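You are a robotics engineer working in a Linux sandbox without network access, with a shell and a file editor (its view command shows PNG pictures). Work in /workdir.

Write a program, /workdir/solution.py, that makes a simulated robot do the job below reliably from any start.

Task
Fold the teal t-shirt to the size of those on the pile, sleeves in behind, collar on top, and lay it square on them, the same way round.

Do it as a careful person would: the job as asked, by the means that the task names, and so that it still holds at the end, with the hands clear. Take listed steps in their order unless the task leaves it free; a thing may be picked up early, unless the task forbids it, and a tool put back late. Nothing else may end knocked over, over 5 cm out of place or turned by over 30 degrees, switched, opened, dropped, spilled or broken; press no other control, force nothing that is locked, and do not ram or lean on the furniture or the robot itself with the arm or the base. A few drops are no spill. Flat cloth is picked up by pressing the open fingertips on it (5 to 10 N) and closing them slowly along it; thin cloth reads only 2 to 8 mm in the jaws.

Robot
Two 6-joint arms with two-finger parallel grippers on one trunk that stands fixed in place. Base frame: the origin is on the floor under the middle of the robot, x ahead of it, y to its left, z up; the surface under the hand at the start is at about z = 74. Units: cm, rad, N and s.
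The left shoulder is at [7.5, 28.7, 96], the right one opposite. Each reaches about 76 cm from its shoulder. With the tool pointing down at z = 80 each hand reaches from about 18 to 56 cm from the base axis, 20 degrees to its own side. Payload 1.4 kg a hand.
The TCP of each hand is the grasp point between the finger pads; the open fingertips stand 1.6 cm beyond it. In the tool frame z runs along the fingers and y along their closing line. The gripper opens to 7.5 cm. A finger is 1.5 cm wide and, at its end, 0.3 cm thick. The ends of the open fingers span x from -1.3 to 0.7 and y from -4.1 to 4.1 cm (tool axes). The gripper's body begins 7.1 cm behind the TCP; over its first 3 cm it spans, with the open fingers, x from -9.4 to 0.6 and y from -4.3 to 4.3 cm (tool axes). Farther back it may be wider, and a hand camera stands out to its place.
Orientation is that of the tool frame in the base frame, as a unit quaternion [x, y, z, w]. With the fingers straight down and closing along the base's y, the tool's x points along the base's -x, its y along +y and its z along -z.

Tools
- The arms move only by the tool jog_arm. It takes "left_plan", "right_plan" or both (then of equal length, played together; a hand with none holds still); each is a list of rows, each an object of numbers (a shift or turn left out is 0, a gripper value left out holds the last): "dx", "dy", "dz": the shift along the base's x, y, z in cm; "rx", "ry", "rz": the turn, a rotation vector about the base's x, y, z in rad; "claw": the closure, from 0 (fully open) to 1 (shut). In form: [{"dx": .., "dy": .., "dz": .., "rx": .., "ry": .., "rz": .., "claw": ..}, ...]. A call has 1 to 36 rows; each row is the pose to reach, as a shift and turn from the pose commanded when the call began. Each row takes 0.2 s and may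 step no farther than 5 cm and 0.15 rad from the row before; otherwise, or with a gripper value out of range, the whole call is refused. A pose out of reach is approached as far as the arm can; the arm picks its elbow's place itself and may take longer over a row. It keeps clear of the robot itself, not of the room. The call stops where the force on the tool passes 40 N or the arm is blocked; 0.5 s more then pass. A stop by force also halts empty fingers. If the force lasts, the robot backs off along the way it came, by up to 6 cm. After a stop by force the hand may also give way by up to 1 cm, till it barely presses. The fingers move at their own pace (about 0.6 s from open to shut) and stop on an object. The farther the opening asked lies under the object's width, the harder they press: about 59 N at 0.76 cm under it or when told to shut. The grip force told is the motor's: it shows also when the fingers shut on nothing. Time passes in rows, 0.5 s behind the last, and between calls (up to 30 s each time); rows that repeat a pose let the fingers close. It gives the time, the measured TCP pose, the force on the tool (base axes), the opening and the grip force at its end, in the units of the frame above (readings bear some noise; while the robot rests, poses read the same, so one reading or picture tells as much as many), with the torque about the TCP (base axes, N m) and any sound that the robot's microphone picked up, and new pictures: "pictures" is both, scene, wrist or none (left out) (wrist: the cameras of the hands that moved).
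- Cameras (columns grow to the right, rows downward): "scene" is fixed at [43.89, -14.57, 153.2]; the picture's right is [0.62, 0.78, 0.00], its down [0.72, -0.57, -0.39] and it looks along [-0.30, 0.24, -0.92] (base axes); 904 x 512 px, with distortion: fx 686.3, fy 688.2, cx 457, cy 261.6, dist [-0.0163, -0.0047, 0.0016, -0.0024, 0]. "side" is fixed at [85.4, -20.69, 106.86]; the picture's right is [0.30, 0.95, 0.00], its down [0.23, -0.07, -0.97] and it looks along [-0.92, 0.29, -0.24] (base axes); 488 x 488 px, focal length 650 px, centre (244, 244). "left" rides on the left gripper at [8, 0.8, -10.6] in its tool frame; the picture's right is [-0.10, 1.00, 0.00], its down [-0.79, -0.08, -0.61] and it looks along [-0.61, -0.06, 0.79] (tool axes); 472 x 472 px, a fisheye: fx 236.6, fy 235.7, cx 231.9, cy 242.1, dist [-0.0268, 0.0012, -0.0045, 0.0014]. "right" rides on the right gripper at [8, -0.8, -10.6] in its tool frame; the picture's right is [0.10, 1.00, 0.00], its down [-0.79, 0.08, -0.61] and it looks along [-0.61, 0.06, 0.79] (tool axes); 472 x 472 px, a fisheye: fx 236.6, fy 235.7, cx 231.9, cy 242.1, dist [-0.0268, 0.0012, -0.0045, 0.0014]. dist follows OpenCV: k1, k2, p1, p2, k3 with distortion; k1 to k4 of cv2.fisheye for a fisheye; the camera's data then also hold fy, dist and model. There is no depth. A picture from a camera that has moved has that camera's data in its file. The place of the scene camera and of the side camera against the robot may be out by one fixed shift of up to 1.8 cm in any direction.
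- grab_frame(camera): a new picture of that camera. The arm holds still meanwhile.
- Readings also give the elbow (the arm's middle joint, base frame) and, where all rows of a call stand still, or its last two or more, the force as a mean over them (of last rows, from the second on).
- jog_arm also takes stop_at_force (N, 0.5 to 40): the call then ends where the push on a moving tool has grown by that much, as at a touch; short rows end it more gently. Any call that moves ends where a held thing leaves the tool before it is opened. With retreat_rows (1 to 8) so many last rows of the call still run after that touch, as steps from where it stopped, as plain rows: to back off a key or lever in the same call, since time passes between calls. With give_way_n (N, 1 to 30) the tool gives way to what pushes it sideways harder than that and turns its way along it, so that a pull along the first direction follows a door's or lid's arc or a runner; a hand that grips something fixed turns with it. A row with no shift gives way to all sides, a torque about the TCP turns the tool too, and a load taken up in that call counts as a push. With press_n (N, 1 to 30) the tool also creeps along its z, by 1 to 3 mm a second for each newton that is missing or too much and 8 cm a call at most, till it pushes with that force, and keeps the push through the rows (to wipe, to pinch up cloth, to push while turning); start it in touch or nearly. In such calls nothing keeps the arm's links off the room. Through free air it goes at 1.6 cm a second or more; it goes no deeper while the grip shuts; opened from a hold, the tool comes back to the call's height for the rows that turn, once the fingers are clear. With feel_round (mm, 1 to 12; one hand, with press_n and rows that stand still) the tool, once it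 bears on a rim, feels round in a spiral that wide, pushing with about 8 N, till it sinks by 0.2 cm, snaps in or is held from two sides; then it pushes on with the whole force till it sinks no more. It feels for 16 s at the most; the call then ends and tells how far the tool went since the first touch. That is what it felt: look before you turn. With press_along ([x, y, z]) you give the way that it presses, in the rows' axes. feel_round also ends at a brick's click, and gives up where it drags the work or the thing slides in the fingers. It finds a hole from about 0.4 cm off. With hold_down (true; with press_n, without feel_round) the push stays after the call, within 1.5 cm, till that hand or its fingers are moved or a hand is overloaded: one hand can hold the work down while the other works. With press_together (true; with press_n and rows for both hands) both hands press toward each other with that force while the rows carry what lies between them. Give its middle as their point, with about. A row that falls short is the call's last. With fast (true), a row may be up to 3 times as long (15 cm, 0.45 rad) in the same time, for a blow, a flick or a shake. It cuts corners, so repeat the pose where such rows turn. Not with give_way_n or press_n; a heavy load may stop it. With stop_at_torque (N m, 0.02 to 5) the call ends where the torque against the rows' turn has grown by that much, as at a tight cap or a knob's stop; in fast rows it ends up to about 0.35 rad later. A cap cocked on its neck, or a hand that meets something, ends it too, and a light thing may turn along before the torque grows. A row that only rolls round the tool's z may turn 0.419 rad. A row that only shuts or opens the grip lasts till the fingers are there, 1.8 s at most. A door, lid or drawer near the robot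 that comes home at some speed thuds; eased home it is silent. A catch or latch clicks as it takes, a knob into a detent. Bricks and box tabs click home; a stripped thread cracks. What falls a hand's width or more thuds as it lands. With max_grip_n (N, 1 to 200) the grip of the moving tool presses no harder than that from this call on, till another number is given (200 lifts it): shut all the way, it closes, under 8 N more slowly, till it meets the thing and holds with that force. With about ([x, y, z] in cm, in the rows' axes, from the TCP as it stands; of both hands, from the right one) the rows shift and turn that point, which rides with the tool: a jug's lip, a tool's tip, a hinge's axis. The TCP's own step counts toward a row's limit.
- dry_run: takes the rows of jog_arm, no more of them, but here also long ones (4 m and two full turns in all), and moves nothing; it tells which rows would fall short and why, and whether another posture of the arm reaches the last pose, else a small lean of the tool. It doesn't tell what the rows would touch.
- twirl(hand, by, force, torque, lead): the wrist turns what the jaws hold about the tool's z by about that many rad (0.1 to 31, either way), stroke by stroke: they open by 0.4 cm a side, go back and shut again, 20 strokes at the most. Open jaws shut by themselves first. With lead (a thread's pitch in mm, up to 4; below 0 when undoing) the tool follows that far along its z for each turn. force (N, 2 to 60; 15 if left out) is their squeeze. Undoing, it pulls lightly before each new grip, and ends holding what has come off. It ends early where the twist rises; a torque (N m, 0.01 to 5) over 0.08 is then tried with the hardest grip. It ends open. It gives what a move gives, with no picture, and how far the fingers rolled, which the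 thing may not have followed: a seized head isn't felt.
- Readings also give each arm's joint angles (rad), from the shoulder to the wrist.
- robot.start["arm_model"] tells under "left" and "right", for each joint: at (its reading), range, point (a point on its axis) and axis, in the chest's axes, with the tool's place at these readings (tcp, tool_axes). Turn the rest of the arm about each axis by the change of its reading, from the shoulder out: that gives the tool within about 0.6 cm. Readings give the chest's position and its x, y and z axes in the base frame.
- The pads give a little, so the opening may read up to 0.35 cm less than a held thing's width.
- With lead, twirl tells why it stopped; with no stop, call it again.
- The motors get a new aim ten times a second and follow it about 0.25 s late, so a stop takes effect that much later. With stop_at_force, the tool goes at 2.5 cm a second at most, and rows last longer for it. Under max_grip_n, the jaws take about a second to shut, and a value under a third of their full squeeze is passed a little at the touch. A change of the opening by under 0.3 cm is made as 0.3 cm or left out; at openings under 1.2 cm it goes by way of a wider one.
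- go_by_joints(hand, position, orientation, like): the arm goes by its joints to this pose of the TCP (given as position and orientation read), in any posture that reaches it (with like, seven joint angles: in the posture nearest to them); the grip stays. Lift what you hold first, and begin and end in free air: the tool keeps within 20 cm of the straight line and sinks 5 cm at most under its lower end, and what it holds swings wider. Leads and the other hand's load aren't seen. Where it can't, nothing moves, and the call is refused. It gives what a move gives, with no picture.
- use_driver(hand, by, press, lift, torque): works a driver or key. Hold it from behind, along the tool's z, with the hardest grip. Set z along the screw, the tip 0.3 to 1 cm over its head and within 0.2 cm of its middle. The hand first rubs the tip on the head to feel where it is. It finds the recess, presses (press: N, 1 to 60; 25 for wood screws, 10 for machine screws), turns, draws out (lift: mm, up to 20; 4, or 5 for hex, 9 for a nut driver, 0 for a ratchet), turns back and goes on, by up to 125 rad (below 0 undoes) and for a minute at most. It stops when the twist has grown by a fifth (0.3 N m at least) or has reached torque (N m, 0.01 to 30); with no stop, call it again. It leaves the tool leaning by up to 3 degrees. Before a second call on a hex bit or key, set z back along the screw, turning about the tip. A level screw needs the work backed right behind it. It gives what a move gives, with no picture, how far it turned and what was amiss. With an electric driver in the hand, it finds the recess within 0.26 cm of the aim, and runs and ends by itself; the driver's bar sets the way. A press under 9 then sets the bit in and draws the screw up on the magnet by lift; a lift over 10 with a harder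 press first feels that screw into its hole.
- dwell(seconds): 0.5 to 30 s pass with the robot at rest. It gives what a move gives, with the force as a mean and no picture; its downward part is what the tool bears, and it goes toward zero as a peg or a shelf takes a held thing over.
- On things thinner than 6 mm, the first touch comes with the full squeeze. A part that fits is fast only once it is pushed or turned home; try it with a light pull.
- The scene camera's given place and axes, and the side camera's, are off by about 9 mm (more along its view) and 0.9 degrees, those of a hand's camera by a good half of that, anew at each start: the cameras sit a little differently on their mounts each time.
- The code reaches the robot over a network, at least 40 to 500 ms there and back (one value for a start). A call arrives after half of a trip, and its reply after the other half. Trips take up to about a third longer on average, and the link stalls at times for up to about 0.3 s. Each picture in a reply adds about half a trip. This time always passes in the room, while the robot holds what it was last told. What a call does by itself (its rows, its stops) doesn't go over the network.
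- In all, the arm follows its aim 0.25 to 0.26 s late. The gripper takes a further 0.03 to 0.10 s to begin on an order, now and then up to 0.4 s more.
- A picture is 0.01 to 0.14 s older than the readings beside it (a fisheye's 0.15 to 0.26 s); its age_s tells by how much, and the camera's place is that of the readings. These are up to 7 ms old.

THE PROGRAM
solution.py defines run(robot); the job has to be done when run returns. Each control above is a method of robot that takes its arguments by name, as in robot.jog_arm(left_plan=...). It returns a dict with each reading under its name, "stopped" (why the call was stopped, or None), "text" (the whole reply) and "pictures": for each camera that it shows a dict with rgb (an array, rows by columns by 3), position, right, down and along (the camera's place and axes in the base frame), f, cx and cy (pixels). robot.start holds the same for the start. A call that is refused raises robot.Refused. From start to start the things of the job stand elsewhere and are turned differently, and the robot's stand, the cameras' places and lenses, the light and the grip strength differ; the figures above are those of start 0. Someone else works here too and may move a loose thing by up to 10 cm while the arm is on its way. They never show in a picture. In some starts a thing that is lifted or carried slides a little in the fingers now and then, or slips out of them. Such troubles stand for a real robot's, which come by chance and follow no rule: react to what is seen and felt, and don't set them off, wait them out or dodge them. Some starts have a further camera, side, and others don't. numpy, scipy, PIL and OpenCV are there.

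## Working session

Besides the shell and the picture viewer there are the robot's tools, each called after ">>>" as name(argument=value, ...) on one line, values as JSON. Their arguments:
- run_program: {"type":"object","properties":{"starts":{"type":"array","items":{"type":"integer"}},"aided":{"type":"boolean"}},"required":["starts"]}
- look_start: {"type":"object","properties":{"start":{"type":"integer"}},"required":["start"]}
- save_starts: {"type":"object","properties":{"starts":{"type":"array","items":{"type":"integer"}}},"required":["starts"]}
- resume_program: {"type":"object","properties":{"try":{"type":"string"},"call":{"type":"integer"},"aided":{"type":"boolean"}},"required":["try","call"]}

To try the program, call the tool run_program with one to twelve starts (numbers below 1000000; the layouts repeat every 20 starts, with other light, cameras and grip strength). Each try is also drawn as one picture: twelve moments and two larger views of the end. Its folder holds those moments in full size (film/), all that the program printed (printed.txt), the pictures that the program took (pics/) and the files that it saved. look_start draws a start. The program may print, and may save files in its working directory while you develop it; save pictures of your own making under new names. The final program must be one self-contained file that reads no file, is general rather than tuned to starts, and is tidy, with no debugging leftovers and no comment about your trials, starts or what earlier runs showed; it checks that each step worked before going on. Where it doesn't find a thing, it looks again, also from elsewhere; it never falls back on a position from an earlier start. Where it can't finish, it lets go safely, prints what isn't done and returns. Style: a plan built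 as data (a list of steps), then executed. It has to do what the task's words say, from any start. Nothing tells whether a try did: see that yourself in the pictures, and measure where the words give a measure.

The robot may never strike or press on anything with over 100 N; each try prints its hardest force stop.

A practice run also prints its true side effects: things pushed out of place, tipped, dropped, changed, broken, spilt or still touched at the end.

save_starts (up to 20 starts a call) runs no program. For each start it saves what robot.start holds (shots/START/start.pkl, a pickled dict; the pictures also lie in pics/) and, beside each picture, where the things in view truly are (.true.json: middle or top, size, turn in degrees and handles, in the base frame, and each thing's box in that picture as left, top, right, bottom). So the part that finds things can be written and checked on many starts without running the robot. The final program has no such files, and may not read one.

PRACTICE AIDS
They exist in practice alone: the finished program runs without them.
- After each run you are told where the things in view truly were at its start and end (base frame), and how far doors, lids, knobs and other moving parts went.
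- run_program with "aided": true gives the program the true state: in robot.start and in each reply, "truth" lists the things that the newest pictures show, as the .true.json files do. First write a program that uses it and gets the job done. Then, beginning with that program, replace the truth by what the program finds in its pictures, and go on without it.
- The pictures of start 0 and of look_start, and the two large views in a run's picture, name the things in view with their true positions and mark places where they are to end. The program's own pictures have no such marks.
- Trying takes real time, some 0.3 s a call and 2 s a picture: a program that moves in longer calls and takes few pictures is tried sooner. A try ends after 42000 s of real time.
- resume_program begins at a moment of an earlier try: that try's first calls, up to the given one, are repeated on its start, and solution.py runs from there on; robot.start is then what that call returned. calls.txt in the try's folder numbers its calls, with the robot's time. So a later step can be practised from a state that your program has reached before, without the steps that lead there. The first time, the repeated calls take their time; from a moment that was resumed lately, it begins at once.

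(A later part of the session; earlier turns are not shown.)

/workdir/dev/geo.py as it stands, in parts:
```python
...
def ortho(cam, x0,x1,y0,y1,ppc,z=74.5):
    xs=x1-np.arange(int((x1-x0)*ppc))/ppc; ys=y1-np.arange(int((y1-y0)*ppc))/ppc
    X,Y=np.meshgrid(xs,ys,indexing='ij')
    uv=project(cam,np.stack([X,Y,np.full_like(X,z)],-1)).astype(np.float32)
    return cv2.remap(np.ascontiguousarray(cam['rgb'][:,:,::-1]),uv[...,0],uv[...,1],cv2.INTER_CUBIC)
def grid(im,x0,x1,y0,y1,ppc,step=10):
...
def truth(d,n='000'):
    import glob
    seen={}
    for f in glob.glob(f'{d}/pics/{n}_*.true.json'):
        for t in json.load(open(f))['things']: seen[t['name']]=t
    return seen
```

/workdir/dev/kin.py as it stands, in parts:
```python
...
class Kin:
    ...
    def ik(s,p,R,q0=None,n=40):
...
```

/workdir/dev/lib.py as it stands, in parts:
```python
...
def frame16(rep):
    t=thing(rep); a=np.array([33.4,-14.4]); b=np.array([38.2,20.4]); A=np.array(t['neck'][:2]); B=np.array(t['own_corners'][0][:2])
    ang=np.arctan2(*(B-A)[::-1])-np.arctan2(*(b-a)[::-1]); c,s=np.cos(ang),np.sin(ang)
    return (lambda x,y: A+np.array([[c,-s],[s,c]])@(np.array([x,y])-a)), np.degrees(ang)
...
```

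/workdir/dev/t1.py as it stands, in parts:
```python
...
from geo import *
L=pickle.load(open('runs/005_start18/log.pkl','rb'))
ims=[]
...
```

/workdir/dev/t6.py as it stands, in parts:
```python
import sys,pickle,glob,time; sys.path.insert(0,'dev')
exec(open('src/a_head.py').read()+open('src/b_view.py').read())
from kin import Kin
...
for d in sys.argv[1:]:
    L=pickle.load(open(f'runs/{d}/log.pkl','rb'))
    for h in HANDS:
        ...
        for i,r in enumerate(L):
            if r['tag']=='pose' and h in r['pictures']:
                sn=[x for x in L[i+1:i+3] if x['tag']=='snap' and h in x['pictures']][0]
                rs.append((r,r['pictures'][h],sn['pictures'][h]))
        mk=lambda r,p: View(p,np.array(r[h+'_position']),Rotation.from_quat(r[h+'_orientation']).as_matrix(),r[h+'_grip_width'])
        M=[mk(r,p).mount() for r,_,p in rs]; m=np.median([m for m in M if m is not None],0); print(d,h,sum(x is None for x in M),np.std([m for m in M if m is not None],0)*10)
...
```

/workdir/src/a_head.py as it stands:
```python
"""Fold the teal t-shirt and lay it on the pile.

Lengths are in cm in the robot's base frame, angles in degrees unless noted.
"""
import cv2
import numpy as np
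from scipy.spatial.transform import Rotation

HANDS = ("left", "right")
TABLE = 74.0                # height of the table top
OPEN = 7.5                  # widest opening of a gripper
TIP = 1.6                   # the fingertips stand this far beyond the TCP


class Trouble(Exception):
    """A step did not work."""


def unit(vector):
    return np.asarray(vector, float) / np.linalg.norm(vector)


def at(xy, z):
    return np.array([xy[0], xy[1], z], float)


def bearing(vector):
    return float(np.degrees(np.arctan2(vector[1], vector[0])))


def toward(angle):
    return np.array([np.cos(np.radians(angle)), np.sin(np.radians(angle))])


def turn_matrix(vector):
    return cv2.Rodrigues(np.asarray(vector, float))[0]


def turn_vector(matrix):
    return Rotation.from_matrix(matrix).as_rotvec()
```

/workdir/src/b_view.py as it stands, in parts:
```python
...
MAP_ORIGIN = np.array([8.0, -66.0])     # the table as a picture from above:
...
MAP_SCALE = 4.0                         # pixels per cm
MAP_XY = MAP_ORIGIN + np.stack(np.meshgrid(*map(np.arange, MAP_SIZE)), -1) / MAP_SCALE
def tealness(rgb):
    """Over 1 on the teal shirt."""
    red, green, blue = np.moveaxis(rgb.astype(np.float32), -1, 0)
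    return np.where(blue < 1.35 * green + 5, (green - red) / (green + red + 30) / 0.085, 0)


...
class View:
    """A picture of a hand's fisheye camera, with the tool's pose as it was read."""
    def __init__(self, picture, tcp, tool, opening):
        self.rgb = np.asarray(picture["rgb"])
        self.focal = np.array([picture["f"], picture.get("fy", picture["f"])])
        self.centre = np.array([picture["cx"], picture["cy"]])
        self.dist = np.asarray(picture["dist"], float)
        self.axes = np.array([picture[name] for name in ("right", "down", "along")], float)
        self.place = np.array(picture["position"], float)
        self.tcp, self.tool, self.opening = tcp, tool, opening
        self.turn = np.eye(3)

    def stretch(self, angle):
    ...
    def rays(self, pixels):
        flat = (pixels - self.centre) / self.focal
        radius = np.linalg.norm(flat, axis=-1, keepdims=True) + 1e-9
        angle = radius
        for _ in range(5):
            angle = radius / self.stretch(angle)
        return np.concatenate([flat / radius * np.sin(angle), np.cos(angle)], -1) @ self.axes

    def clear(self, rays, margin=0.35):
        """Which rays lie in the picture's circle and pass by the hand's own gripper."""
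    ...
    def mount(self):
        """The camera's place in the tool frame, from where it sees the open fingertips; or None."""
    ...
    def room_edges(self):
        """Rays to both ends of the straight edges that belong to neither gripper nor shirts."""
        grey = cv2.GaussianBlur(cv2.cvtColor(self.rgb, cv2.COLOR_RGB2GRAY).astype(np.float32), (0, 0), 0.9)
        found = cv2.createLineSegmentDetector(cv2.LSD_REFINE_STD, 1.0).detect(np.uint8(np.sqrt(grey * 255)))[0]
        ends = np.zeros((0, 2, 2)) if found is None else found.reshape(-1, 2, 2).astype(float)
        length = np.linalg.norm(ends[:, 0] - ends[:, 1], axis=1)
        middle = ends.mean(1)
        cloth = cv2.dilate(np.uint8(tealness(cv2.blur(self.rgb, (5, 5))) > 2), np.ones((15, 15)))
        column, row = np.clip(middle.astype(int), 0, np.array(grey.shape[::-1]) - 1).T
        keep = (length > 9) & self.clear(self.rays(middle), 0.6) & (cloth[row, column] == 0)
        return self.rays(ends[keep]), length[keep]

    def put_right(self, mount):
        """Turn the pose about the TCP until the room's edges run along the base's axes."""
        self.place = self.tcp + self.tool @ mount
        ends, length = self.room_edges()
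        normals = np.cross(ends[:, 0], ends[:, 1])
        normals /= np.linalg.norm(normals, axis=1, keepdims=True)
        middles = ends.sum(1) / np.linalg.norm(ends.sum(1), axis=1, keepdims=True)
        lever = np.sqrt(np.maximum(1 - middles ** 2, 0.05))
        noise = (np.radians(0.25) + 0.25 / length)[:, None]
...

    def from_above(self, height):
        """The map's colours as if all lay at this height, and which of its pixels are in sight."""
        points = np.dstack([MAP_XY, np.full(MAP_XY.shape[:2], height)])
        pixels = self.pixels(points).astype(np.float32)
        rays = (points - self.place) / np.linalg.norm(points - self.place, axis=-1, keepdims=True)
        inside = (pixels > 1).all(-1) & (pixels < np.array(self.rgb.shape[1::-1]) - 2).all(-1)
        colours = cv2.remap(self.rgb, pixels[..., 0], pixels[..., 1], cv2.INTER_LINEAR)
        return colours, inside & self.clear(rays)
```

```bash
cd /workdir && cat > dev/fit2.py <<'E'
import sys; sys.path.insert(0,'dev')
from kin import *
s=pickle.load(open('shots/18/start.pkl','rb'))
K={h:Kin(s['arm_model'][h]) for h in ('left','right')}
np.set_printoptions(precision=3,suppress=True,linewidth=200)
import cv2
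W=260; img=np.full((6*W//2+0,6*W,3),255,np.uint8); img=np.full((4*220,6*W,3),255,np.uint8)
for n,k in enumerate((0,1,2,3,4,5)):
    L=pickle.load(open(f'runs/006_start{k}/log.pkl','rb'))
    for hi,h in enumerate(K):
        prev=None; D=[]
        for r in L:
            if 'cmd' not in r: continue
            qm=np.array(r[h+'_joint angles'])[[0,1,3,4,5,6]]
            pm=np.array(r[h+'_position']); Rm=Rot.from_quat(r[h+'_orientation']).as_matrix()
            q1,_=K[h].ik(pm,Rm,qm); qc,e=K[h].ik(*r['cmd'][h],qm)
            if prev is not None and np.abs(qc-prev[1]).max()>2e-3: D.append(np.r_[qc-prev[0],qc-q1,r['tag']=='pose',q1])
            prev=(q1,qc)
        D=np.array(D)
        print(k,h[0],'lag+',np.array([np.median(D[(D[:,j]>0.04),6+j]) for j in range(6)]),'lag-',np.array([np.median(D[(D[:,j]<-0.04),6+j]) for j in range(6)]))
        if k<2:
            for j in range(6):
                x0,y0=j*W+W//2,(2*k+hi)*220+110
                cv2.line(img,(j*W,y0),(j*W+W-5,y0),(200,200,200)); cv2.line(img,(x0,y0-100),(x0,y0+100),(200,200,200))
                for d in D: cv2.circle(img,(int(x0+np.clip(d[j],-.12,.12)*1000),int(y0-d[6+j]*2000)),2,(0,0,255) if d[12] else (0,0,0),-1)
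cv2.imwrite('view/a.jpg',img)
E
python dev/fit2.py 2>/dev/null
```

```text
0 l lag+ [0.006 0.021 0.017 0.02  0.019 0.017] lag- [-0.005 -0.033 -0.016 -0.024 -0.018 -0.025]
0 r lag+ [0.006 0.019 0.017 0.031 0.022 0.021] lag- [-0.004 -0.031 -0.019 -0.033 -0.016 -0.016]
1 l lag+ [0.004 0.019 0.015 0.029 0.017 0.02 ] lag- [-0.001 -0.028 -0.026 -0.029 -0.014 -0.016]
1 r lag+ [0.007 0.018 0.014 0.029 0.022 0.021] lag- [-0.006 -0.031 -0.022 -0.029 -0.02  -0.02 ]
2 l lag+ [0.006 0.027 0.007 0.024 0.019 0.019] lag- [-0.006 -0.034 -0.026 -0.032 -0.018 -0.021]
2 r lag+ [0.006 0.018 0.012 0.026 0.023 0.02 ] lag- [-0.005 -0.029 -0.017 -0.021 -0.02  -0.021]
3 l lag+ [0.007 0.024 0.013 0.025 0.017 0.019] lag- [-0.005 -0.029 -0.02  -0.02  -0.021 -0.02 ]
3 r lag+ [0.007 0.026 0.013 0.031 0.022 0.022] lag- [-0.003 -0.027 -0.024 -0.027 -0.021 -0.02 ]
4 l lag+ [-0.001  0.023  0.016  0.026  0.023  0.016] lag- [-0.005 -0.027 -0.023 -0.022 -0.023 -0.018]
4 r lag+ [0.    0.021 0.015 0.069 0.017 0.014] lag- [-0.002 -0.046 -0.062 -0.019 -0.018 -0.018]
5 l lag+ [0.006 0.024 0.012 0.028 0.021 0.02 ] lag- [-0.004 -0.024 -0.023 -0.024 -0.016 -0.018]
5 r lag+ [ 0.056  0.033 -0.01   0.05   0.035  0.064] lag- [-0.002 -0.013 -0.073 -0.022 -0.02   0.01 ]
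```

View /workdir/view/a.jpg

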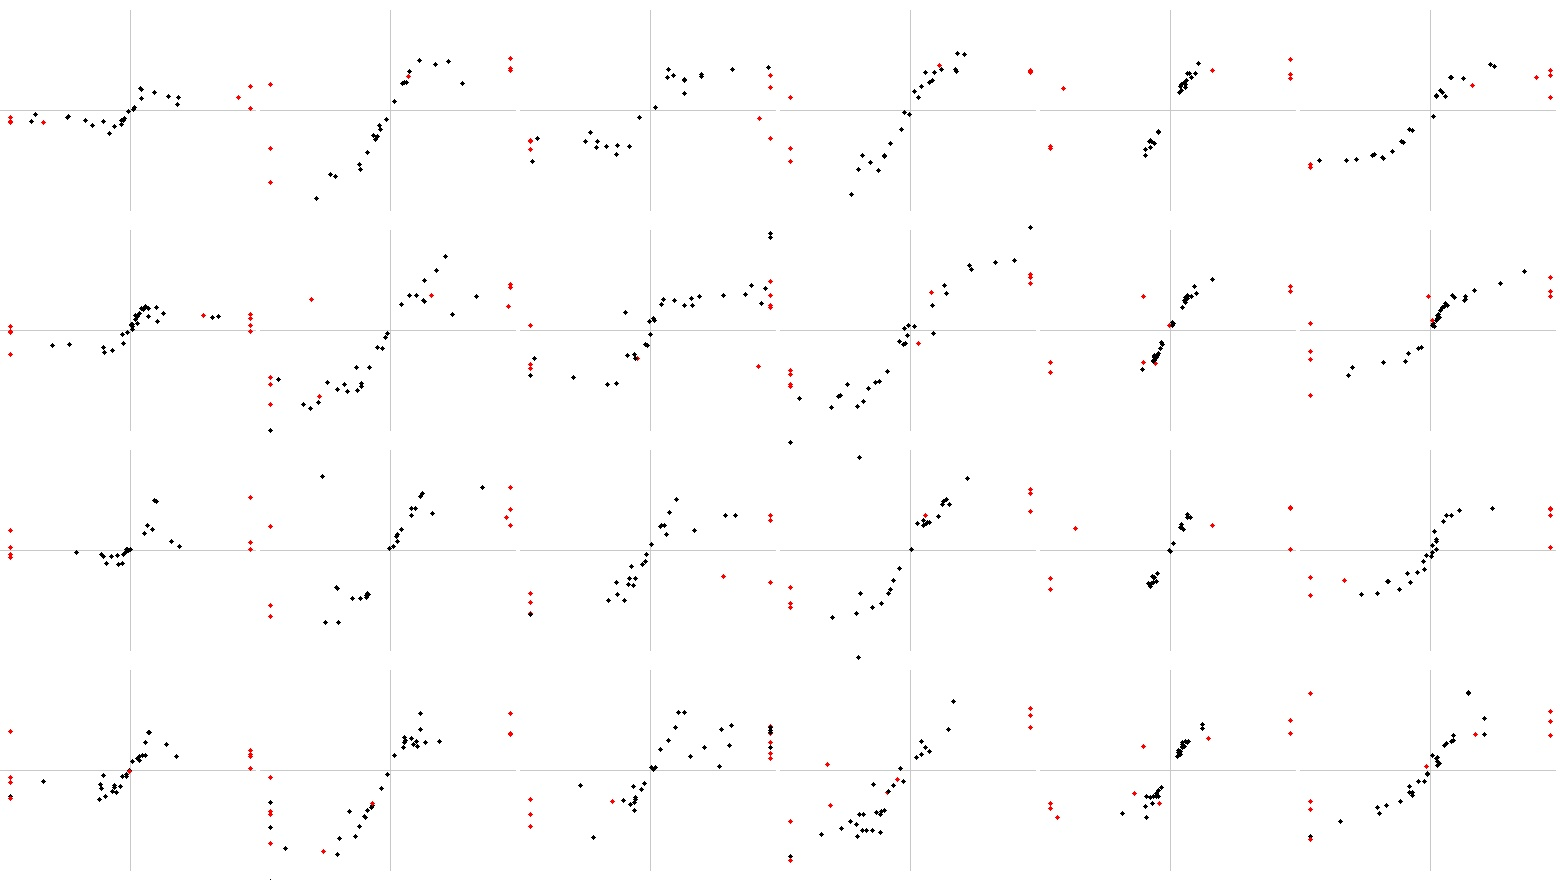

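```bash
cd /workdir && cat > dev/t7.py <<'E'
import sys,pickle,glob,time; sys.path.insert(0,'dev')
exec(open('src/a_head.py').read()+open('src/b_view.py').read())
import geo
np.set_printoptions(precision=1,suppress=True,linewidth=200)
def mk(r,h,p=None): return View(p or r['pictures'][h],np.array(r[h+'_position']),Rotation.from_quat(r[h+'_orientation']).as_matrix(),r[h+'_grip_width'])
ims=[]
def show(v,z,B,truth):
    cam=dict(rgb=v.rgb,position=v.place,right=v.axes[0],down=v.axes[1],along=v.axes[2],f=v.focal[0],fy=v.focal[1],cx=v.centre[0],cy=v.centre[1],dist=v.dist,model='fisheye')
    im=geo.ortho(cam,*B,z=z); im=np.clip((im/255.)**0.8*255*1.1,0,255).astype(np.uint8); im=geo.grid(im,*B,step=5)
    t=[t for t in truth if 'teal' in t['name']][0]
    for p in t['own_corners']+[t['neck']]+t['corners']: cv2.circle(im,(int((B[3]-p[1])*B[4]),int((B[1]-p[0])*B[4])),3,(0,255,255),-1)
    ims.append(im)
B=(20,62,-27,28,13)
L=pickle.load(open('runs/006_start4/log.pkl','rb')); v=mk(L[0],'right',L[2]['pictures']['right']); v.put_right(v.mount()); show(v,75,B,L[0]['truth'])
for d,n in (('005_start18',0),('005_start18',1),('005_start198',1)):
    r=[r for r in pickle.load(open(f'runs/{d}/log.pkl','rb')) if r['tag']=='look'][n]; v=mk(r,'right'); v.put_right(v.mount()); show(v,74.7,B,r['truth'])
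cv2.imwrite('view/a.jpg',np.vstack([np.hstack(ims[i:i+2]) for i in (0,2)]))
E
python dev/t7.py
```

```text
(no output)
```

View /workdir/view/a.jpg

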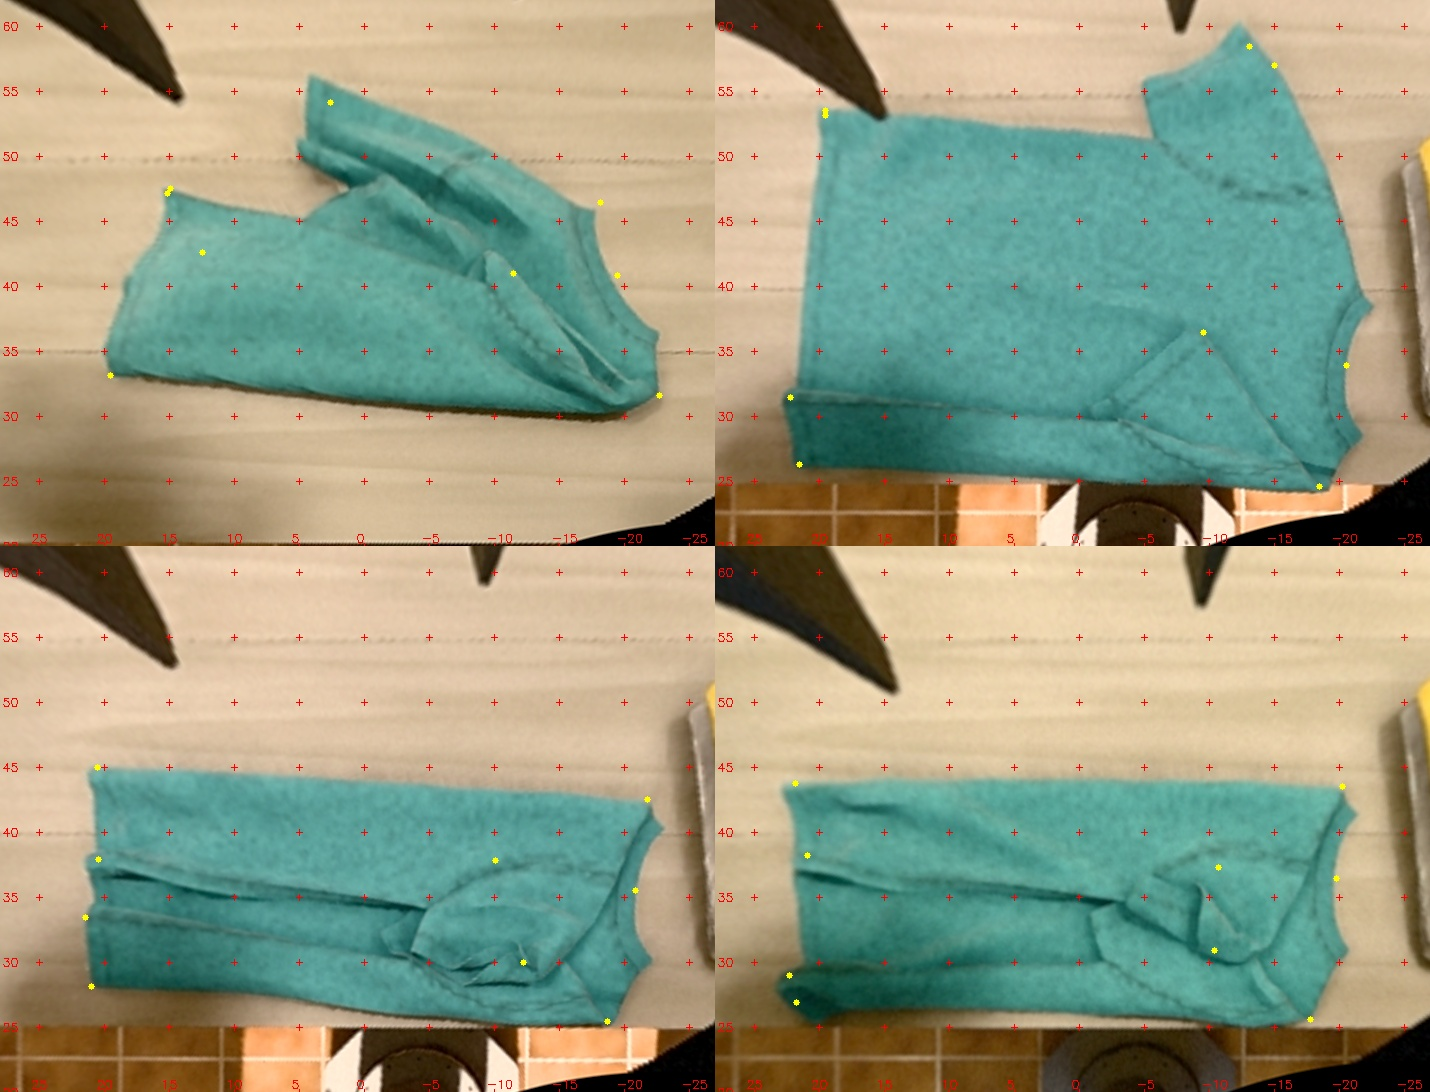

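```bash
cd /workdir && python - <<'E'
import sys; sys.path.insert(0,'dev')
from geo import *
np.set_printoptions(precision=1,suppress=True,linewidth=200)
for k in range(20):
    T=truth(f'shots/{k}')
    for j in (f'runs/006_start{k}',):
        pass
    y=T['folded yellow t-shirt']; a=np.radians(y['yaw']); R=np.array([[np.cos(a),-np.sin(a)],[np.sin(a),np.cos(a)]])
    C=np.array([[i,j] for i in(-.5,.5) for j in (-.5,.5)])*y['size'][:2]@R.T+y['centre'][:2]
    n=T.get('checked napkin'); c=T.get('wooden cruet stand'); b=T.get('bread basket'); t=T['teal t-shirt']
    print(k,'pile',y['centre'][:2],y['yaw']+90,'x',C[:,0].min().round(),C[:,0].max().round(),'yleft',C[:,1].max().round(1),'| nap',n and np.array(n['own_corners'])[1:3,:2].ravel(),'| cruet',c and c['centre'][:2],'| basket',b and (b['centre'][:2],b.get('size')),'| shirt',t['centre'][:2],t['corners'][0][:2])
E
```

```text
0 pile [45.3, -38.8] -12.0 x 32.0 58.0 yleft -27.2 | nap None | cruet None | basket None | shirt [39.4, 2.7] [37.1, -19.5]
1 pile [37.7, -45.8] 11.0 x 25.0 51.0 yleft -34.3 | nap None | cruet [68.6, -39.0] | basket None | shirt [35.4, 1.2] [33.1, -21.0]
2 pile [42.2, -40.6] 6.0 x 30.0 55.0 yleft -30.0 | nap None | cruet None | basket None | shirt [46.5, -1.5] [42.4, -23.5]
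3 pile [48.0, -37.9] -32.0 x 33.0 63.0 yleft -23.8 | nap None | cruet None | basket None | shirt [42.8, 2.5] [41.4, -19.8]
4 pile [38.6, -40.8] 12.0 x 25.0 52.0 yleft -29.2 | nap None | cruet None | basket None | shirt [39.6, -1.8] [46.4, -18.2]
5 pile [36.0, -27.8] -2.0 x 24.0 48.0 yleft -18.0 | nap None | cruet None | basket None | shirt [36.2, 10.5] [42.2, -6.2]
6 pile [44.9, -46.7] -5.0 x 33.0 57.0 yleft -36.3 | nap None | cruet None | basket None | shirt [33.9, -9.5] [41.0, -25.7]
7 pile [32.5, -40.8] 19.0 x 19.0 46.0 yleft -28.1 | nap None | cruet None | basket None | shirt [30.7, -2.2] [25.2, -23.9]
8 pile [38.4, -49.8] -15.0 x 25.0 52.0 yleft -37.7 | nap None | cruet None | basket None | shirt [42.7, -8.5] [50.1, -24.6]
9 pile [47.8, -35.4] 13.0 x 35.0 61.0 yleft -23.6 | nap None | cruet None | basket None | shirt [42.6, 7.1] [39.5, -15.0]
10 pile [45.3, -40.6] 16.0 x 32.0 59.0 yleft -28.4 | nap None | cruet [73.6, -39.0] | basket None | shirt [33.3, 0.1] [27.4, -21.4]
11 pile [50.4, -49.9] 3.0 x 38.0 62.0 yleft -39.9 | nap None | cruet None | basket None | shirt [36.6, -11.9] [33.3, -34.0]
12 pile [38.1, -39.6] -14.0 x 25.0 51.0 yleft -27.7 | nap None | cruet None | basket None | shirt [30.5, -2.2] [37.5, -18.5]
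13 pile [45.6, -40.3] -1.0 x 34.0 57.0 yleft -30.7 | nap None | cruet None | basket None | shirt [47.9, -3.9] [52.7, -21.0]
14 pile [42.6, -34.1] 22.0 x 28.0 57.0 yleft -21.0 | nap None | cruet None | basket None | shirt [31.9, 2.0] [26.8, -19.8]
15 pile [40.2, -36.1] -1.0 x 29.0 52.0 yleft -26.5 | nap None | cruet None | basket None | shirt [37.8, 2.6] [42.7, -14.4]
16 pile [38.2, -41.2] 14.0 x 25.0 52.0 yleft -29.3 | nap [ 57.3  17.   58.  -17. ] | cruet [63.6, -34.0] | basket None | shirt [31.4, 3.2] [38.9, -12.9]
17 pile [40.4, -47.6] 16.0 x 27.0 54.0 yleft -35.4 | nap None | cruet None | basket None | shirt [37.2, -8.7] [35.6, -31.0]
18 pile [41.9, -34.5] 6.0 x 30.0 54.0 yleft -23.9 | nap None | cruet None | basket None | shirt [46.9, 3.5] [43.3, -18.5]
19 pile [40.2, -39.7] -22.0 x 26.0 54.0 yleft -26.6 | nap None | cruet None | basket None | shirt [36.5, 5.4] [41.4, -11.6]
```

```bash
cd /workdir && python - <<'E'
s=open('src/b_view.py').read()
a=s.index('    def put_right(self, mount):'); b=s.index('    def from_above')
s=s[:a]+'''    def tilt(self, guess, spread):
        """The turn (a rotation vector) that makes the room's edges run along the base's axes.

        It is sought within about `spread` degrees of the guess. Also gives how well it is known.
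        """
        normals = np.cross(self.edges[:, 0], self.edges[:, 1])
        normals /= np.linalg.norm(normals, axis=1, keepdims=True)
        middles = self.edges.sum(1) / np.linalg.norm(self.edges.sum(1), axis=1, keepdims=True)
        lever = np.sqrt(np.maximum(1 - middles ** 2, 0.05))
        noise = (np.radians(0.25) + 0.25 / self.lengths)[:, None]
        prior = np.radians(spread) ** -2

        steps = np.radians(spread) * np.linspace(-2.1, 2.1, 13)
        trials = np.stack(np.meshgrid(steps, steps, steps), -1).reshape(-1, 3)
        miss = np.abs(normals @ Rotation.from_rotvec(guess + trials).as_matrix().transpose(0, 2, 1)) / lever
        votes = np.exp(-(miss.min(2) / (noise[:, 0] + np.radians(0.8))) ** 2) @ self.lengths
        turn = guess + trials[np.argmax((votes + 1) * (1 - 0.02 * prior * (trials ** 2).sum(1)))]

        for slack in np.radians([1.0, 0.7, 0.5, 0.3, 0.15, 0, 0, 0]):
            turned = normals @ turn_matrix(turn).T
            miss = turned / lever
            weight = (noise + slack) ** -2 / (1 + (miss / (1.5 * (noise + slack))) ** 2) ** 2
            weight *= np.abs(miss) == np.abs(miss).min(1, keepdims=True)
            hessian, slope = prior * np.eye(3), prior * (turn - guess)
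            for axis in range(3):
                rate = np.cross(turned, np.eye(3)[axis]) / lever[:, [axis]]
                hessian += (rate * weight[:, [axis]]).T @ rate
                slope += rate.T @ (weight[:, axis] * miss[:, axis])
            turn = turn - np.linalg.solve(hessian, slope)
        return turn, np.sqrt(np.diag(np.linalg.inv(hessian)))

    def put_right(self, turn, mount):
        """Turn the pose as read about the TCP, and set the camera on its true mount."""
        self.tool, self.axes = turn_matrix(turn) @ self.tool, self.axes @ turn_matrix(turn).T
        self.place = self.tcp + self.tool @ mount

'''+s[b:]
s=s.replace("        self.turn = np.eye(3)\n","        self.edges, self.lengths = self.room_edges()\n")
s=s.replace("self.clear(self.rays(middle), 0.6)","self.clear(self.rays(middle), 1.2)")
open('src/b_view.py','w').write(s)
E
cat > src/c_arm.py <<'E'
# ------------------------------------------------------------------ arms

class Goal(NamedTuple):
    """Where the point between the fingertips is to be, and what the hand does there."""
    tip: np.ndarray
    tool: np.ndarray
    opening: float
    push: float = 0.0       # N, downward


def pointing(yaw, lean=0.0, heading=None):
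    """The tool's axes. At yaw 0 the fingers close along y; they lean out toward the heading."""
    hinge = at(toward((yaw if heading is None else heading) - 90), 0)
    return turn_matrix(np.radians(lean) * hinge) @ turn_matrix([0, 0, np.radians(yaw)]) @ np.diag([-1.0, 1, -1])


def between(first, second, part):
    turn = turn_matrix(part * turn_vector(second.tool @ first.tool.T))
    return Goal(first.tip + part * (second.tip - first.tip), turn @ first.tool,
                second.opening, first.push + part * (second.push - first.push))


class Arm:
    """One arm: its kinematics, its joints' friction and what its camera tells of its readings' errors."""

    JOINTS = [0, 1, 3, 4, 5, 6]
    LAG_UP = np.array([0.005, 0.021, 0.014, 0.027, 0.019, 0.02])     # rad that a joint trails its aim
    LAG_DOWN = np.array([0.005, 0.030, 0.021, 0.027, 0.019, 0.02])
    STIFFNESS = np.array([8000, 8000, 8000, 1000, 1000, 1000])       # N cm / rad
    ERROR_SPREAD = np.radians([1.5, 3.0, 1.5, 2.5, 0.6, 0.6])

    def __init__(self, name, start):
        self.name = name
        model = {key: np.array(value, float) for key, value in start["arm_model"][name].items()}
        chest, axes = np.array(start["chest position"], float), np.array(start["chest axes"], float)
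        self.zero, self.limits = model["at"][self.JOINTS], model["range"][self.JOINTS] + [0.012, -0.012]
        self.limits[2, 0] = 0.36                                     # never a straight elbow
        self.points = chest + model["point"][self.JOINTS] @ axes
        self.axes = np.array([unit(axis) for axis in model["axis"][self.JOINTS] @ axes])
        self.home = chest + model["tcp"] @ axes, Rotation.from_matrix((model["tool_axes"] @ axes).T).as_matrix()
        self.mounts, self.tilts, self.errors = [], [], np.zeros(6)
        self.read(start)
        self.rest()

    def read(self, reply):
        self.tcp = np.array(reply[self.name + "_position"], float)
        self.tool = Rotation.from_quat(reply[self.name + "_orientation"]).as_matrix()
        self.opening = float(reply[self.name + "_grip_width"])
        self.joints = np.array(reply[self.name + "_joint angles"], float)[self.JOINTS]

    def rest(self):
        """Take it that the arm aims at where it stands."""
        self.aim, self.lag = (self.tcp, self.tool), np.zeros(6)
        tool = turn_matrix(self.error_rates(self.joints) @ self.errors) @ self.tool
        self.goal = Goal(self.tcp + TIP * tool[:, 2], tool, 0.0 if self.opening < 1 else self.opening)

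    def forward(self, joints):
        """The TCP, the tool's axes, and how both go with each joint."""
        turn, shift, points, axes = np.eye(3), np.zeros(3), [], []
        for point, axis, angle in zip(self.points, self.axes, joints - self.zero):
            points.append(turn @ point + shift)
            axes.append(turn @ axis)
            turn = turn @ turn_matrix(axis * angle)
            shift = points[-1] - turn @ point
        tcp = turn @ self.home[0] + shift
        return tcp, turn @ self.home[1], np.cross(axes, tcp - points).T, np.array(axes).T

    def error_rates(self, joints):
        _, tool, _, axes = self.forward(joints)
        return np.c_[axes[:, [0, 1, 4, 5]], tool[:, :2]]

    def solve(self, goal, joints):
        """The joint readings at which the hand is truly at the goal, and by how many cm and degrees it misses."""
        low, high = self.limits[:, 0] + self.LAG_DOWN, self.limits[:, 1] - self.LAG_UP
        for _ in range(40):
            tcp, tool, moves, turns = self.forward(joints)
            tool = turn_matrix(np.c_[turns[:, [0, 1, 4, 5]], tool[:, :2]] @ self.errors) @ tool
            miss = np.r_[goal.tip - tcp - TIP * tool[:, 2], 5 * turn_vector(goal.tool @ tool.T)]
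            rates = np.vstack([moves, 5 * turns])
            step = np.linalg.solve(rates.T @ rates + 0.3 * np.eye(6), rates.T @ miss)
            rates[:, ((joints <= low) & (step < 0)) | ((joints >= high) & (step > 0))] = 0
            step = np.linalg.solve(rates.T @ rates + 0.3 * np.eye(6), rates.T @ miss)
            joints = np.clip(joints + step * min(1, 0.3 / (np.abs(step).max() + 1e-9)), low, high)
            if np.abs(step).max() < 3e-4:
                break
        return joints, np.linalg.norm(miss[:3]), np.degrees(np.linalg.norm(miss[3:]) / 5)

    def aims(self, goals):
        """The poses to command, so that the soft, sticking joints bring the hand through these goals."""
        joints = moved = self.joints
        result = []
        for goal in goals:
            joints = self.solve(goal, joints)[0]
            going = np.abs(joints - moved) > 0.003
            self.lag = np.where(going, np.where(joints > moved, self.LAG_UP, -self.LAG_DOWN), self.lag)
            moved = np.where(going, joints, moved)
            press = -goal.push * self.forward(joints)[2][2] / self.STIFFNESS
            result.append(self.forward(np.clip(joints + self.lag + press, *self.limits.T))[:2])
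        return result

    def view(self, picture):
        """The picture with its true pose; it also improves what is known of the arm's errors."""
        view = View(picture, self.tcp, self.tool, self.opening)
        mount = view.mount() if self.opening > 3 else None
        if mount is not None:
            self.mounts.append(mount)
        rates = self.error_rates(self.joints)
        self.tilts.append((rates, *view.tilt(np.zeros(3), 3.5)))
        design, seen, doubt = (np.concatenate(part) for part in zip(*self.tilts))
        doubt = np.radians(0.3) + 2 * doubt
        for tolerance in (99, 3, 1.5, 1.5):
            weight = doubt ** -2 / (1 + ((design @ self.errors - seen) / (tolerance * doubt)) ** 2)
            self.errors = np.linalg.solve((design.T * weight) @ design + np.diag(self.ERROR_SPREAD ** -2),
                                          (design.T * weight) @ seen)
        mount = np.median(self.mounts, 0) if self.mounts else (view.place - view.tcp) @ view.tool
        view.put_right(view.tilt(rates @ self.errors, 0.3)[0], mount)
        return view


class Hands:
    """Moves both arms along paths of goals."""

    def __init__(self, robot):
        self.robot = robot
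        self.arms = {name: Arm(name, robot.start) for name in HANDS}

    def __getitem__(self, name):
        return self.arms[name]

    def move(self, paths, step=3.5, wait=0, **options):
        """Go through the goals of each path, the hands in step, by about `step` cm a row."""
        fine = {name: [] for name in paths}
        last = {name: self[name].goal for name in paths}
        for goals in zip(*paths.values()):
            count = max(max(np.linalg.norm(goal.tip - last[name].tip) / step,
                            np.linalg.norm(turn_vector(goal.tool @ last[name].tool.T)) / 0.115, 1)
                        for name, goal in zip(paths, goals))
            count = int(np.ceil(count - 0.05))
            for name, goal in zip(paths, goals):
                fine[name] += [between(last[name], goal, (i + 1) / count) for i in range(count)]
                last[name] = goal
        rows = self.rows({name: goals + goals[-1:] * wait for name, goals in fine.items()})
        for first in range(0, len(rows), 36):
            self.jog(rows[first:first + 36], options)
        for name in paths:
            self[name].goal = last[name]

    def rows(self, paths):
        """Rows of (TCP, tool, opening) for each hand, with no step longer than the robot takes."""
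        last, rows = {name: self[name].aim for name in paths}, []
        for index, aims in enumerate(zip(*[self[name].aims(goals) for name, goals in paths.items()])):
            steps = {name: (tcp - last[name][0], turn_vector(tool @ last[name][1].T))
                     for name, (tcp, tool) in zip(paths, aims)}
            count = 1 + int(max(max(np.linalg.norm(shift) / 4.95, np.linalg.norm(turn) / 0.147)
                                for shift, turn in steps.values()))
            for part in np.arange(1, count + 1) / count:
                rows.append({name: (last[name][0] + part * shift, turn_matrix(part * turn) @ last[name][1],
                                    paths[name][index].opening) for name, (shift, turn) in steps.items()})
            last = dict(zip(paths, aims))
        return rows

    def jog(self, rows, options):
        plans = {}
        for name in rows[0]:
            tcp, tool = self[name].aim
            plans[name + "_plan"] = [
                dict(zip(("dx", "dy", "dz", "rx", "ry", "rz", "claw"), map(float, (
                    *(row[name][0] - tcp), *turn_vector(row[name][1] @ tool.T),
                    np.clip(1 - row[name][2] / OPEN, 0, 1))))) for row in rows]
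        reply = self.robot.jog_arm(**plans, **options)
        for arm in self.arms.values():
            arm.read(reply)
        cut_short = reply["stopped"] or next((line for line in reply["text"].splitlines() if "approached as far" in line), None)
        for name in rows[0]:
            self[name].aim = rows[-1][name][:2]
            if cut_short:
                self[name].rest()
        if cut_short:
            raise Trouble("a move was cut short: " + cut_short)

    def view(self, name):
        return self[name].view(self.robot.grab_frame(camera=name)["pictures"][name])


E
sed -i 's/^import cv2/from typing import NamedTuple\n\nimport cv2/' src/a_head.py
cat > dev/t8.py <<'E'
import sys,pickle,glob,time; sys.path.insert(0,'dev')
exec(''.join(open(f'src/{f}.py').read() for f in ('a_head','b_view','c_arm')))
np.set_printoptions(precision=1,suppress=True,linewidth=200)
for k in range(6):
    s=pickle.load(open(f'shots/{k}/start.pkl','rb')); L=pickle.load(open(f'runs/006_start{k}/log.pkl','rb'))
    t=[t for t in L[0]['truth'] if 'teal' in t['name']][0]; a=np.array(t['own_corners'][0][:2]); u=unit(a-t['neck'][:2])
    for h in HANDS:
        A=Arm(h,s); o=''; ref=None
        for i,r in enumerate(L):
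            if r['tag']=='pose' and h in r['pictures']:
                sn=[x for x in L[i+1:i+3] if x['tag']=='snap' and h in x['pictures']][0]
                A.read(r); v=A.view(sn['pictures'][h])
                c,seen=v.from_above(74.8); M=((tealness(c)>1)&seen)
                if h=='left' and ref is None or h=='right' and ref is None: pass
                if M.sum()<1500: o+='      --     '; continue
                if ref is None or (h=='left' and i<8):
                    ref=(M,seen); C=max(cv2.findContours(np.uint8(M),0,1)[0],key=len)[:,0]/MAP_SCALE+MAP_ORIGIN; near=C[np.linalg.norm(C-a,axis=1)<4]
                    o+=f' hem{near[np.argmax(near@toward(bearing(u)-35))]-a}' if len(near) else ''; continue
                w=seen&(np.linalg.norm(MAP_XY-v.tcp[:2],axis=-1)<(14 if v.tcp[2]<90 else 60))
                sc={(dx,dy):((np.roll(ref[0],(dy,dx),(0,1))!=M)&w&np.roll(ref[1],(dy,dx),(0,1))).sum()+0.3*(dx*dx+dy*dy) for dx in range(-10,11) for dy in range(-10,11)}
                o+=f' {v.tcp.round().astype(int)}:{np.array(min(sc,key=sc.get))/4}'
        print(k,h[0],np.degrees(A.errors),o)
E
python dev/t8.py
```

```text
0 l [-1.1  1.1 -0.4  2.   0.1  0.1]  hem[-2.5  0.5] hem[ 0.3 -0.2] [42 20 84]:[0.  0.2] [53 19 84]:[-0.2  0.2] [41 19 82]:[0. 0.] [32 36 94]:[-0.2  0.8] [ 30 -14  85]:[-0.2 -0.8] [32 36 95]:[-0.2  0.8]
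0 r [-0.5  4.5 -0.9  0.1 -0.2 -0.3]  hem[0.  1.5] [ 36 -32 100]:[-0.2 -2. ] [ 30 -17  84]:[-0.2 -0.2] [ 59 -12  84]:[2.5 1.2] [ 40 -12  82]:[ 0.  -0.5] [ 34  -6 100]:[0.2 0. ] [ 43 -15  85]:[ 0.  -0.2] [36 -9 83]:[-0.5  0.2]      --      [ 36 -32 100]:[ 0.  -1.8]
1 l [-0.3 -1.5  1.6  1.   0.2  0.3]  hem[-0.5 -0.5] hem[-0.2  0.2] [42 20 84]:[0.  0.5] [53 19 84]:[-0.2 -0.5] [41 19 82]:[0.2 0.2] [32 36 94]:[-0.2  0.2] [ 31 -12  84]:[ 0.  -0.8] [32 36 95]:[-0.2  0. ]
1 r [-0.3  0.3  2.1 -0.1 -0.1 -0.3]  hem[-0.5  0. ] [ 36 -32 100]:[ 0.2 -0.2] [ 30 -17  84]:[ 0.  -0.2] [ 59 -12  84]:[ 1.  -0.8] [ 40 -12  82]:[ 0.2 -0.5] [ 34  -6 100]:[ 0.2 -0.2]      --      [36 -8 83]:[0. 0.]      --      [ 36 -32  99]:[ 0.2 -0.8]
2 l [-0.6 -0.3  0.3 -2.2 -0.3 -0.2]  hem[ 0.1 -0.2] [42 20 84]:[-0.2  0.8] [53 19 84]:[-0.2  0.8] [40 19 82]:[-0.2  0.2] [32 36 94]:[-0.2  0.8] [ 30 -13  84]:[-0.5  0. ] [32 36 95]:[-0.2  0.5]
2 r [ 0.   2.5  0.6 -0.1  0.6 -0.5]  hem[-0.1  0.8] [ 36 -32 100]:[-0.2 -1.2] [ 30 -17  84]:[-0.5  0.5] [ 58 -12  84]:[ 0.2 -1. ] [ 40 -12  82]:[0. 0.] [ 34  -6 100]:[0.2 0. ] [ 43 -15  84]:[0.2 0.2] [36 -9 83]:[-0.2  0.2]      --      [ 36 -32 100]:[-0.2 -1.5]
3 l [-1.   4.2  1.7 -1.1 -0.1  0.1]  hem[-0.2 -1.1] [42 20 84]:[0.2 0.8] [53 19 84]:[0.2 0.8] [41 19 82]:[0.2 0.5] [33 36 95]:[0.2 1.8] [ 31 -14  85]:[-0.8 -0.5] [32 36 95]:[0.2 1.5]
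3 r [ 0.2  4.2 -0.  -0.5 -0.1  0. ]  hem[0.2 1.6] [ 36 -32 100]:[ 0.  -1.5] [ 30 -17  84]:[-0.8  0.2] [ 59 -12  84]:[1.5 1. ] [ 39 -12  82]:[-0.2 -0.5] [ 34  -6 100]:[-0.2  0.2]      --      [36 -9 83]:[-0.8  0.2]      --      [ 36 -32 100]:[-0.2 -1.8]
4 l [-0.1  3.4 -0.7 -4.2 -0.1 -0.4]  hem[ 0.1 -1.1] [41 20 83]:[-0.2  1. ] [53 19 84]:[-0.2  1.2] [41 19 82]:[-0.2  0.8] [32 36 94]:[-0.2  2. ] [ 30 -13  84]:[-1.  -1.2] [32 36 95]:[-0.2  1.8]
4 r [ 0.1  0.4  1.6 -0.3  0.3  0.6]  hem[0.1 0.2] [ 36 -32 100]:[-0.2 -0.2] [ 30 -17  84]:[-0.5 -0.5] [ 59 -12  84]:[ 0.  -0.8] [ 39 -12  80]:[-0.5 -0.5] [34 -6 98]:[0. 0.]      --      [36 -8 82]:[-0.2  0. ] [ 30 -36  84]:[ 0.2 -0.8] [ 36 -32  99]:[-0.2 -1. ]
5 l [-0.4 -3.2 -0.5 -1.8 -0.1 -0.1]  hem[-0.4 -0.4] hem[-0.1  0.4] [42 19 84]:[0.  0.2] [53 19 84]:[0.  0.2] [40 19 82]:[0.2 0.2] [32 36 94]:[-0.5  0. ] [ 30 -13  84]:[ 0.  -0.8] [32 36 95]:[-0.8 -0.2]
5 r [-0.5 -2.3 -0.3 -0.4  0.3 -0.3]  hem[ 0.1 -1.4] [ 36 -32 100]:[-1.2  0. ] [ 30 -17  84]:[-0.2  0. ] [ 59 -12  84]:[0. 0.] [ 39 -14  82]:[2.  2.5] [34 -8 99]:[-0.2  0. ] [ 43 -17  84]:[-0.2  0.2] [ 36 -11  82]:[-0.5  0.5]      --      [ 36 -35  99]:[-1.   0.5]
```

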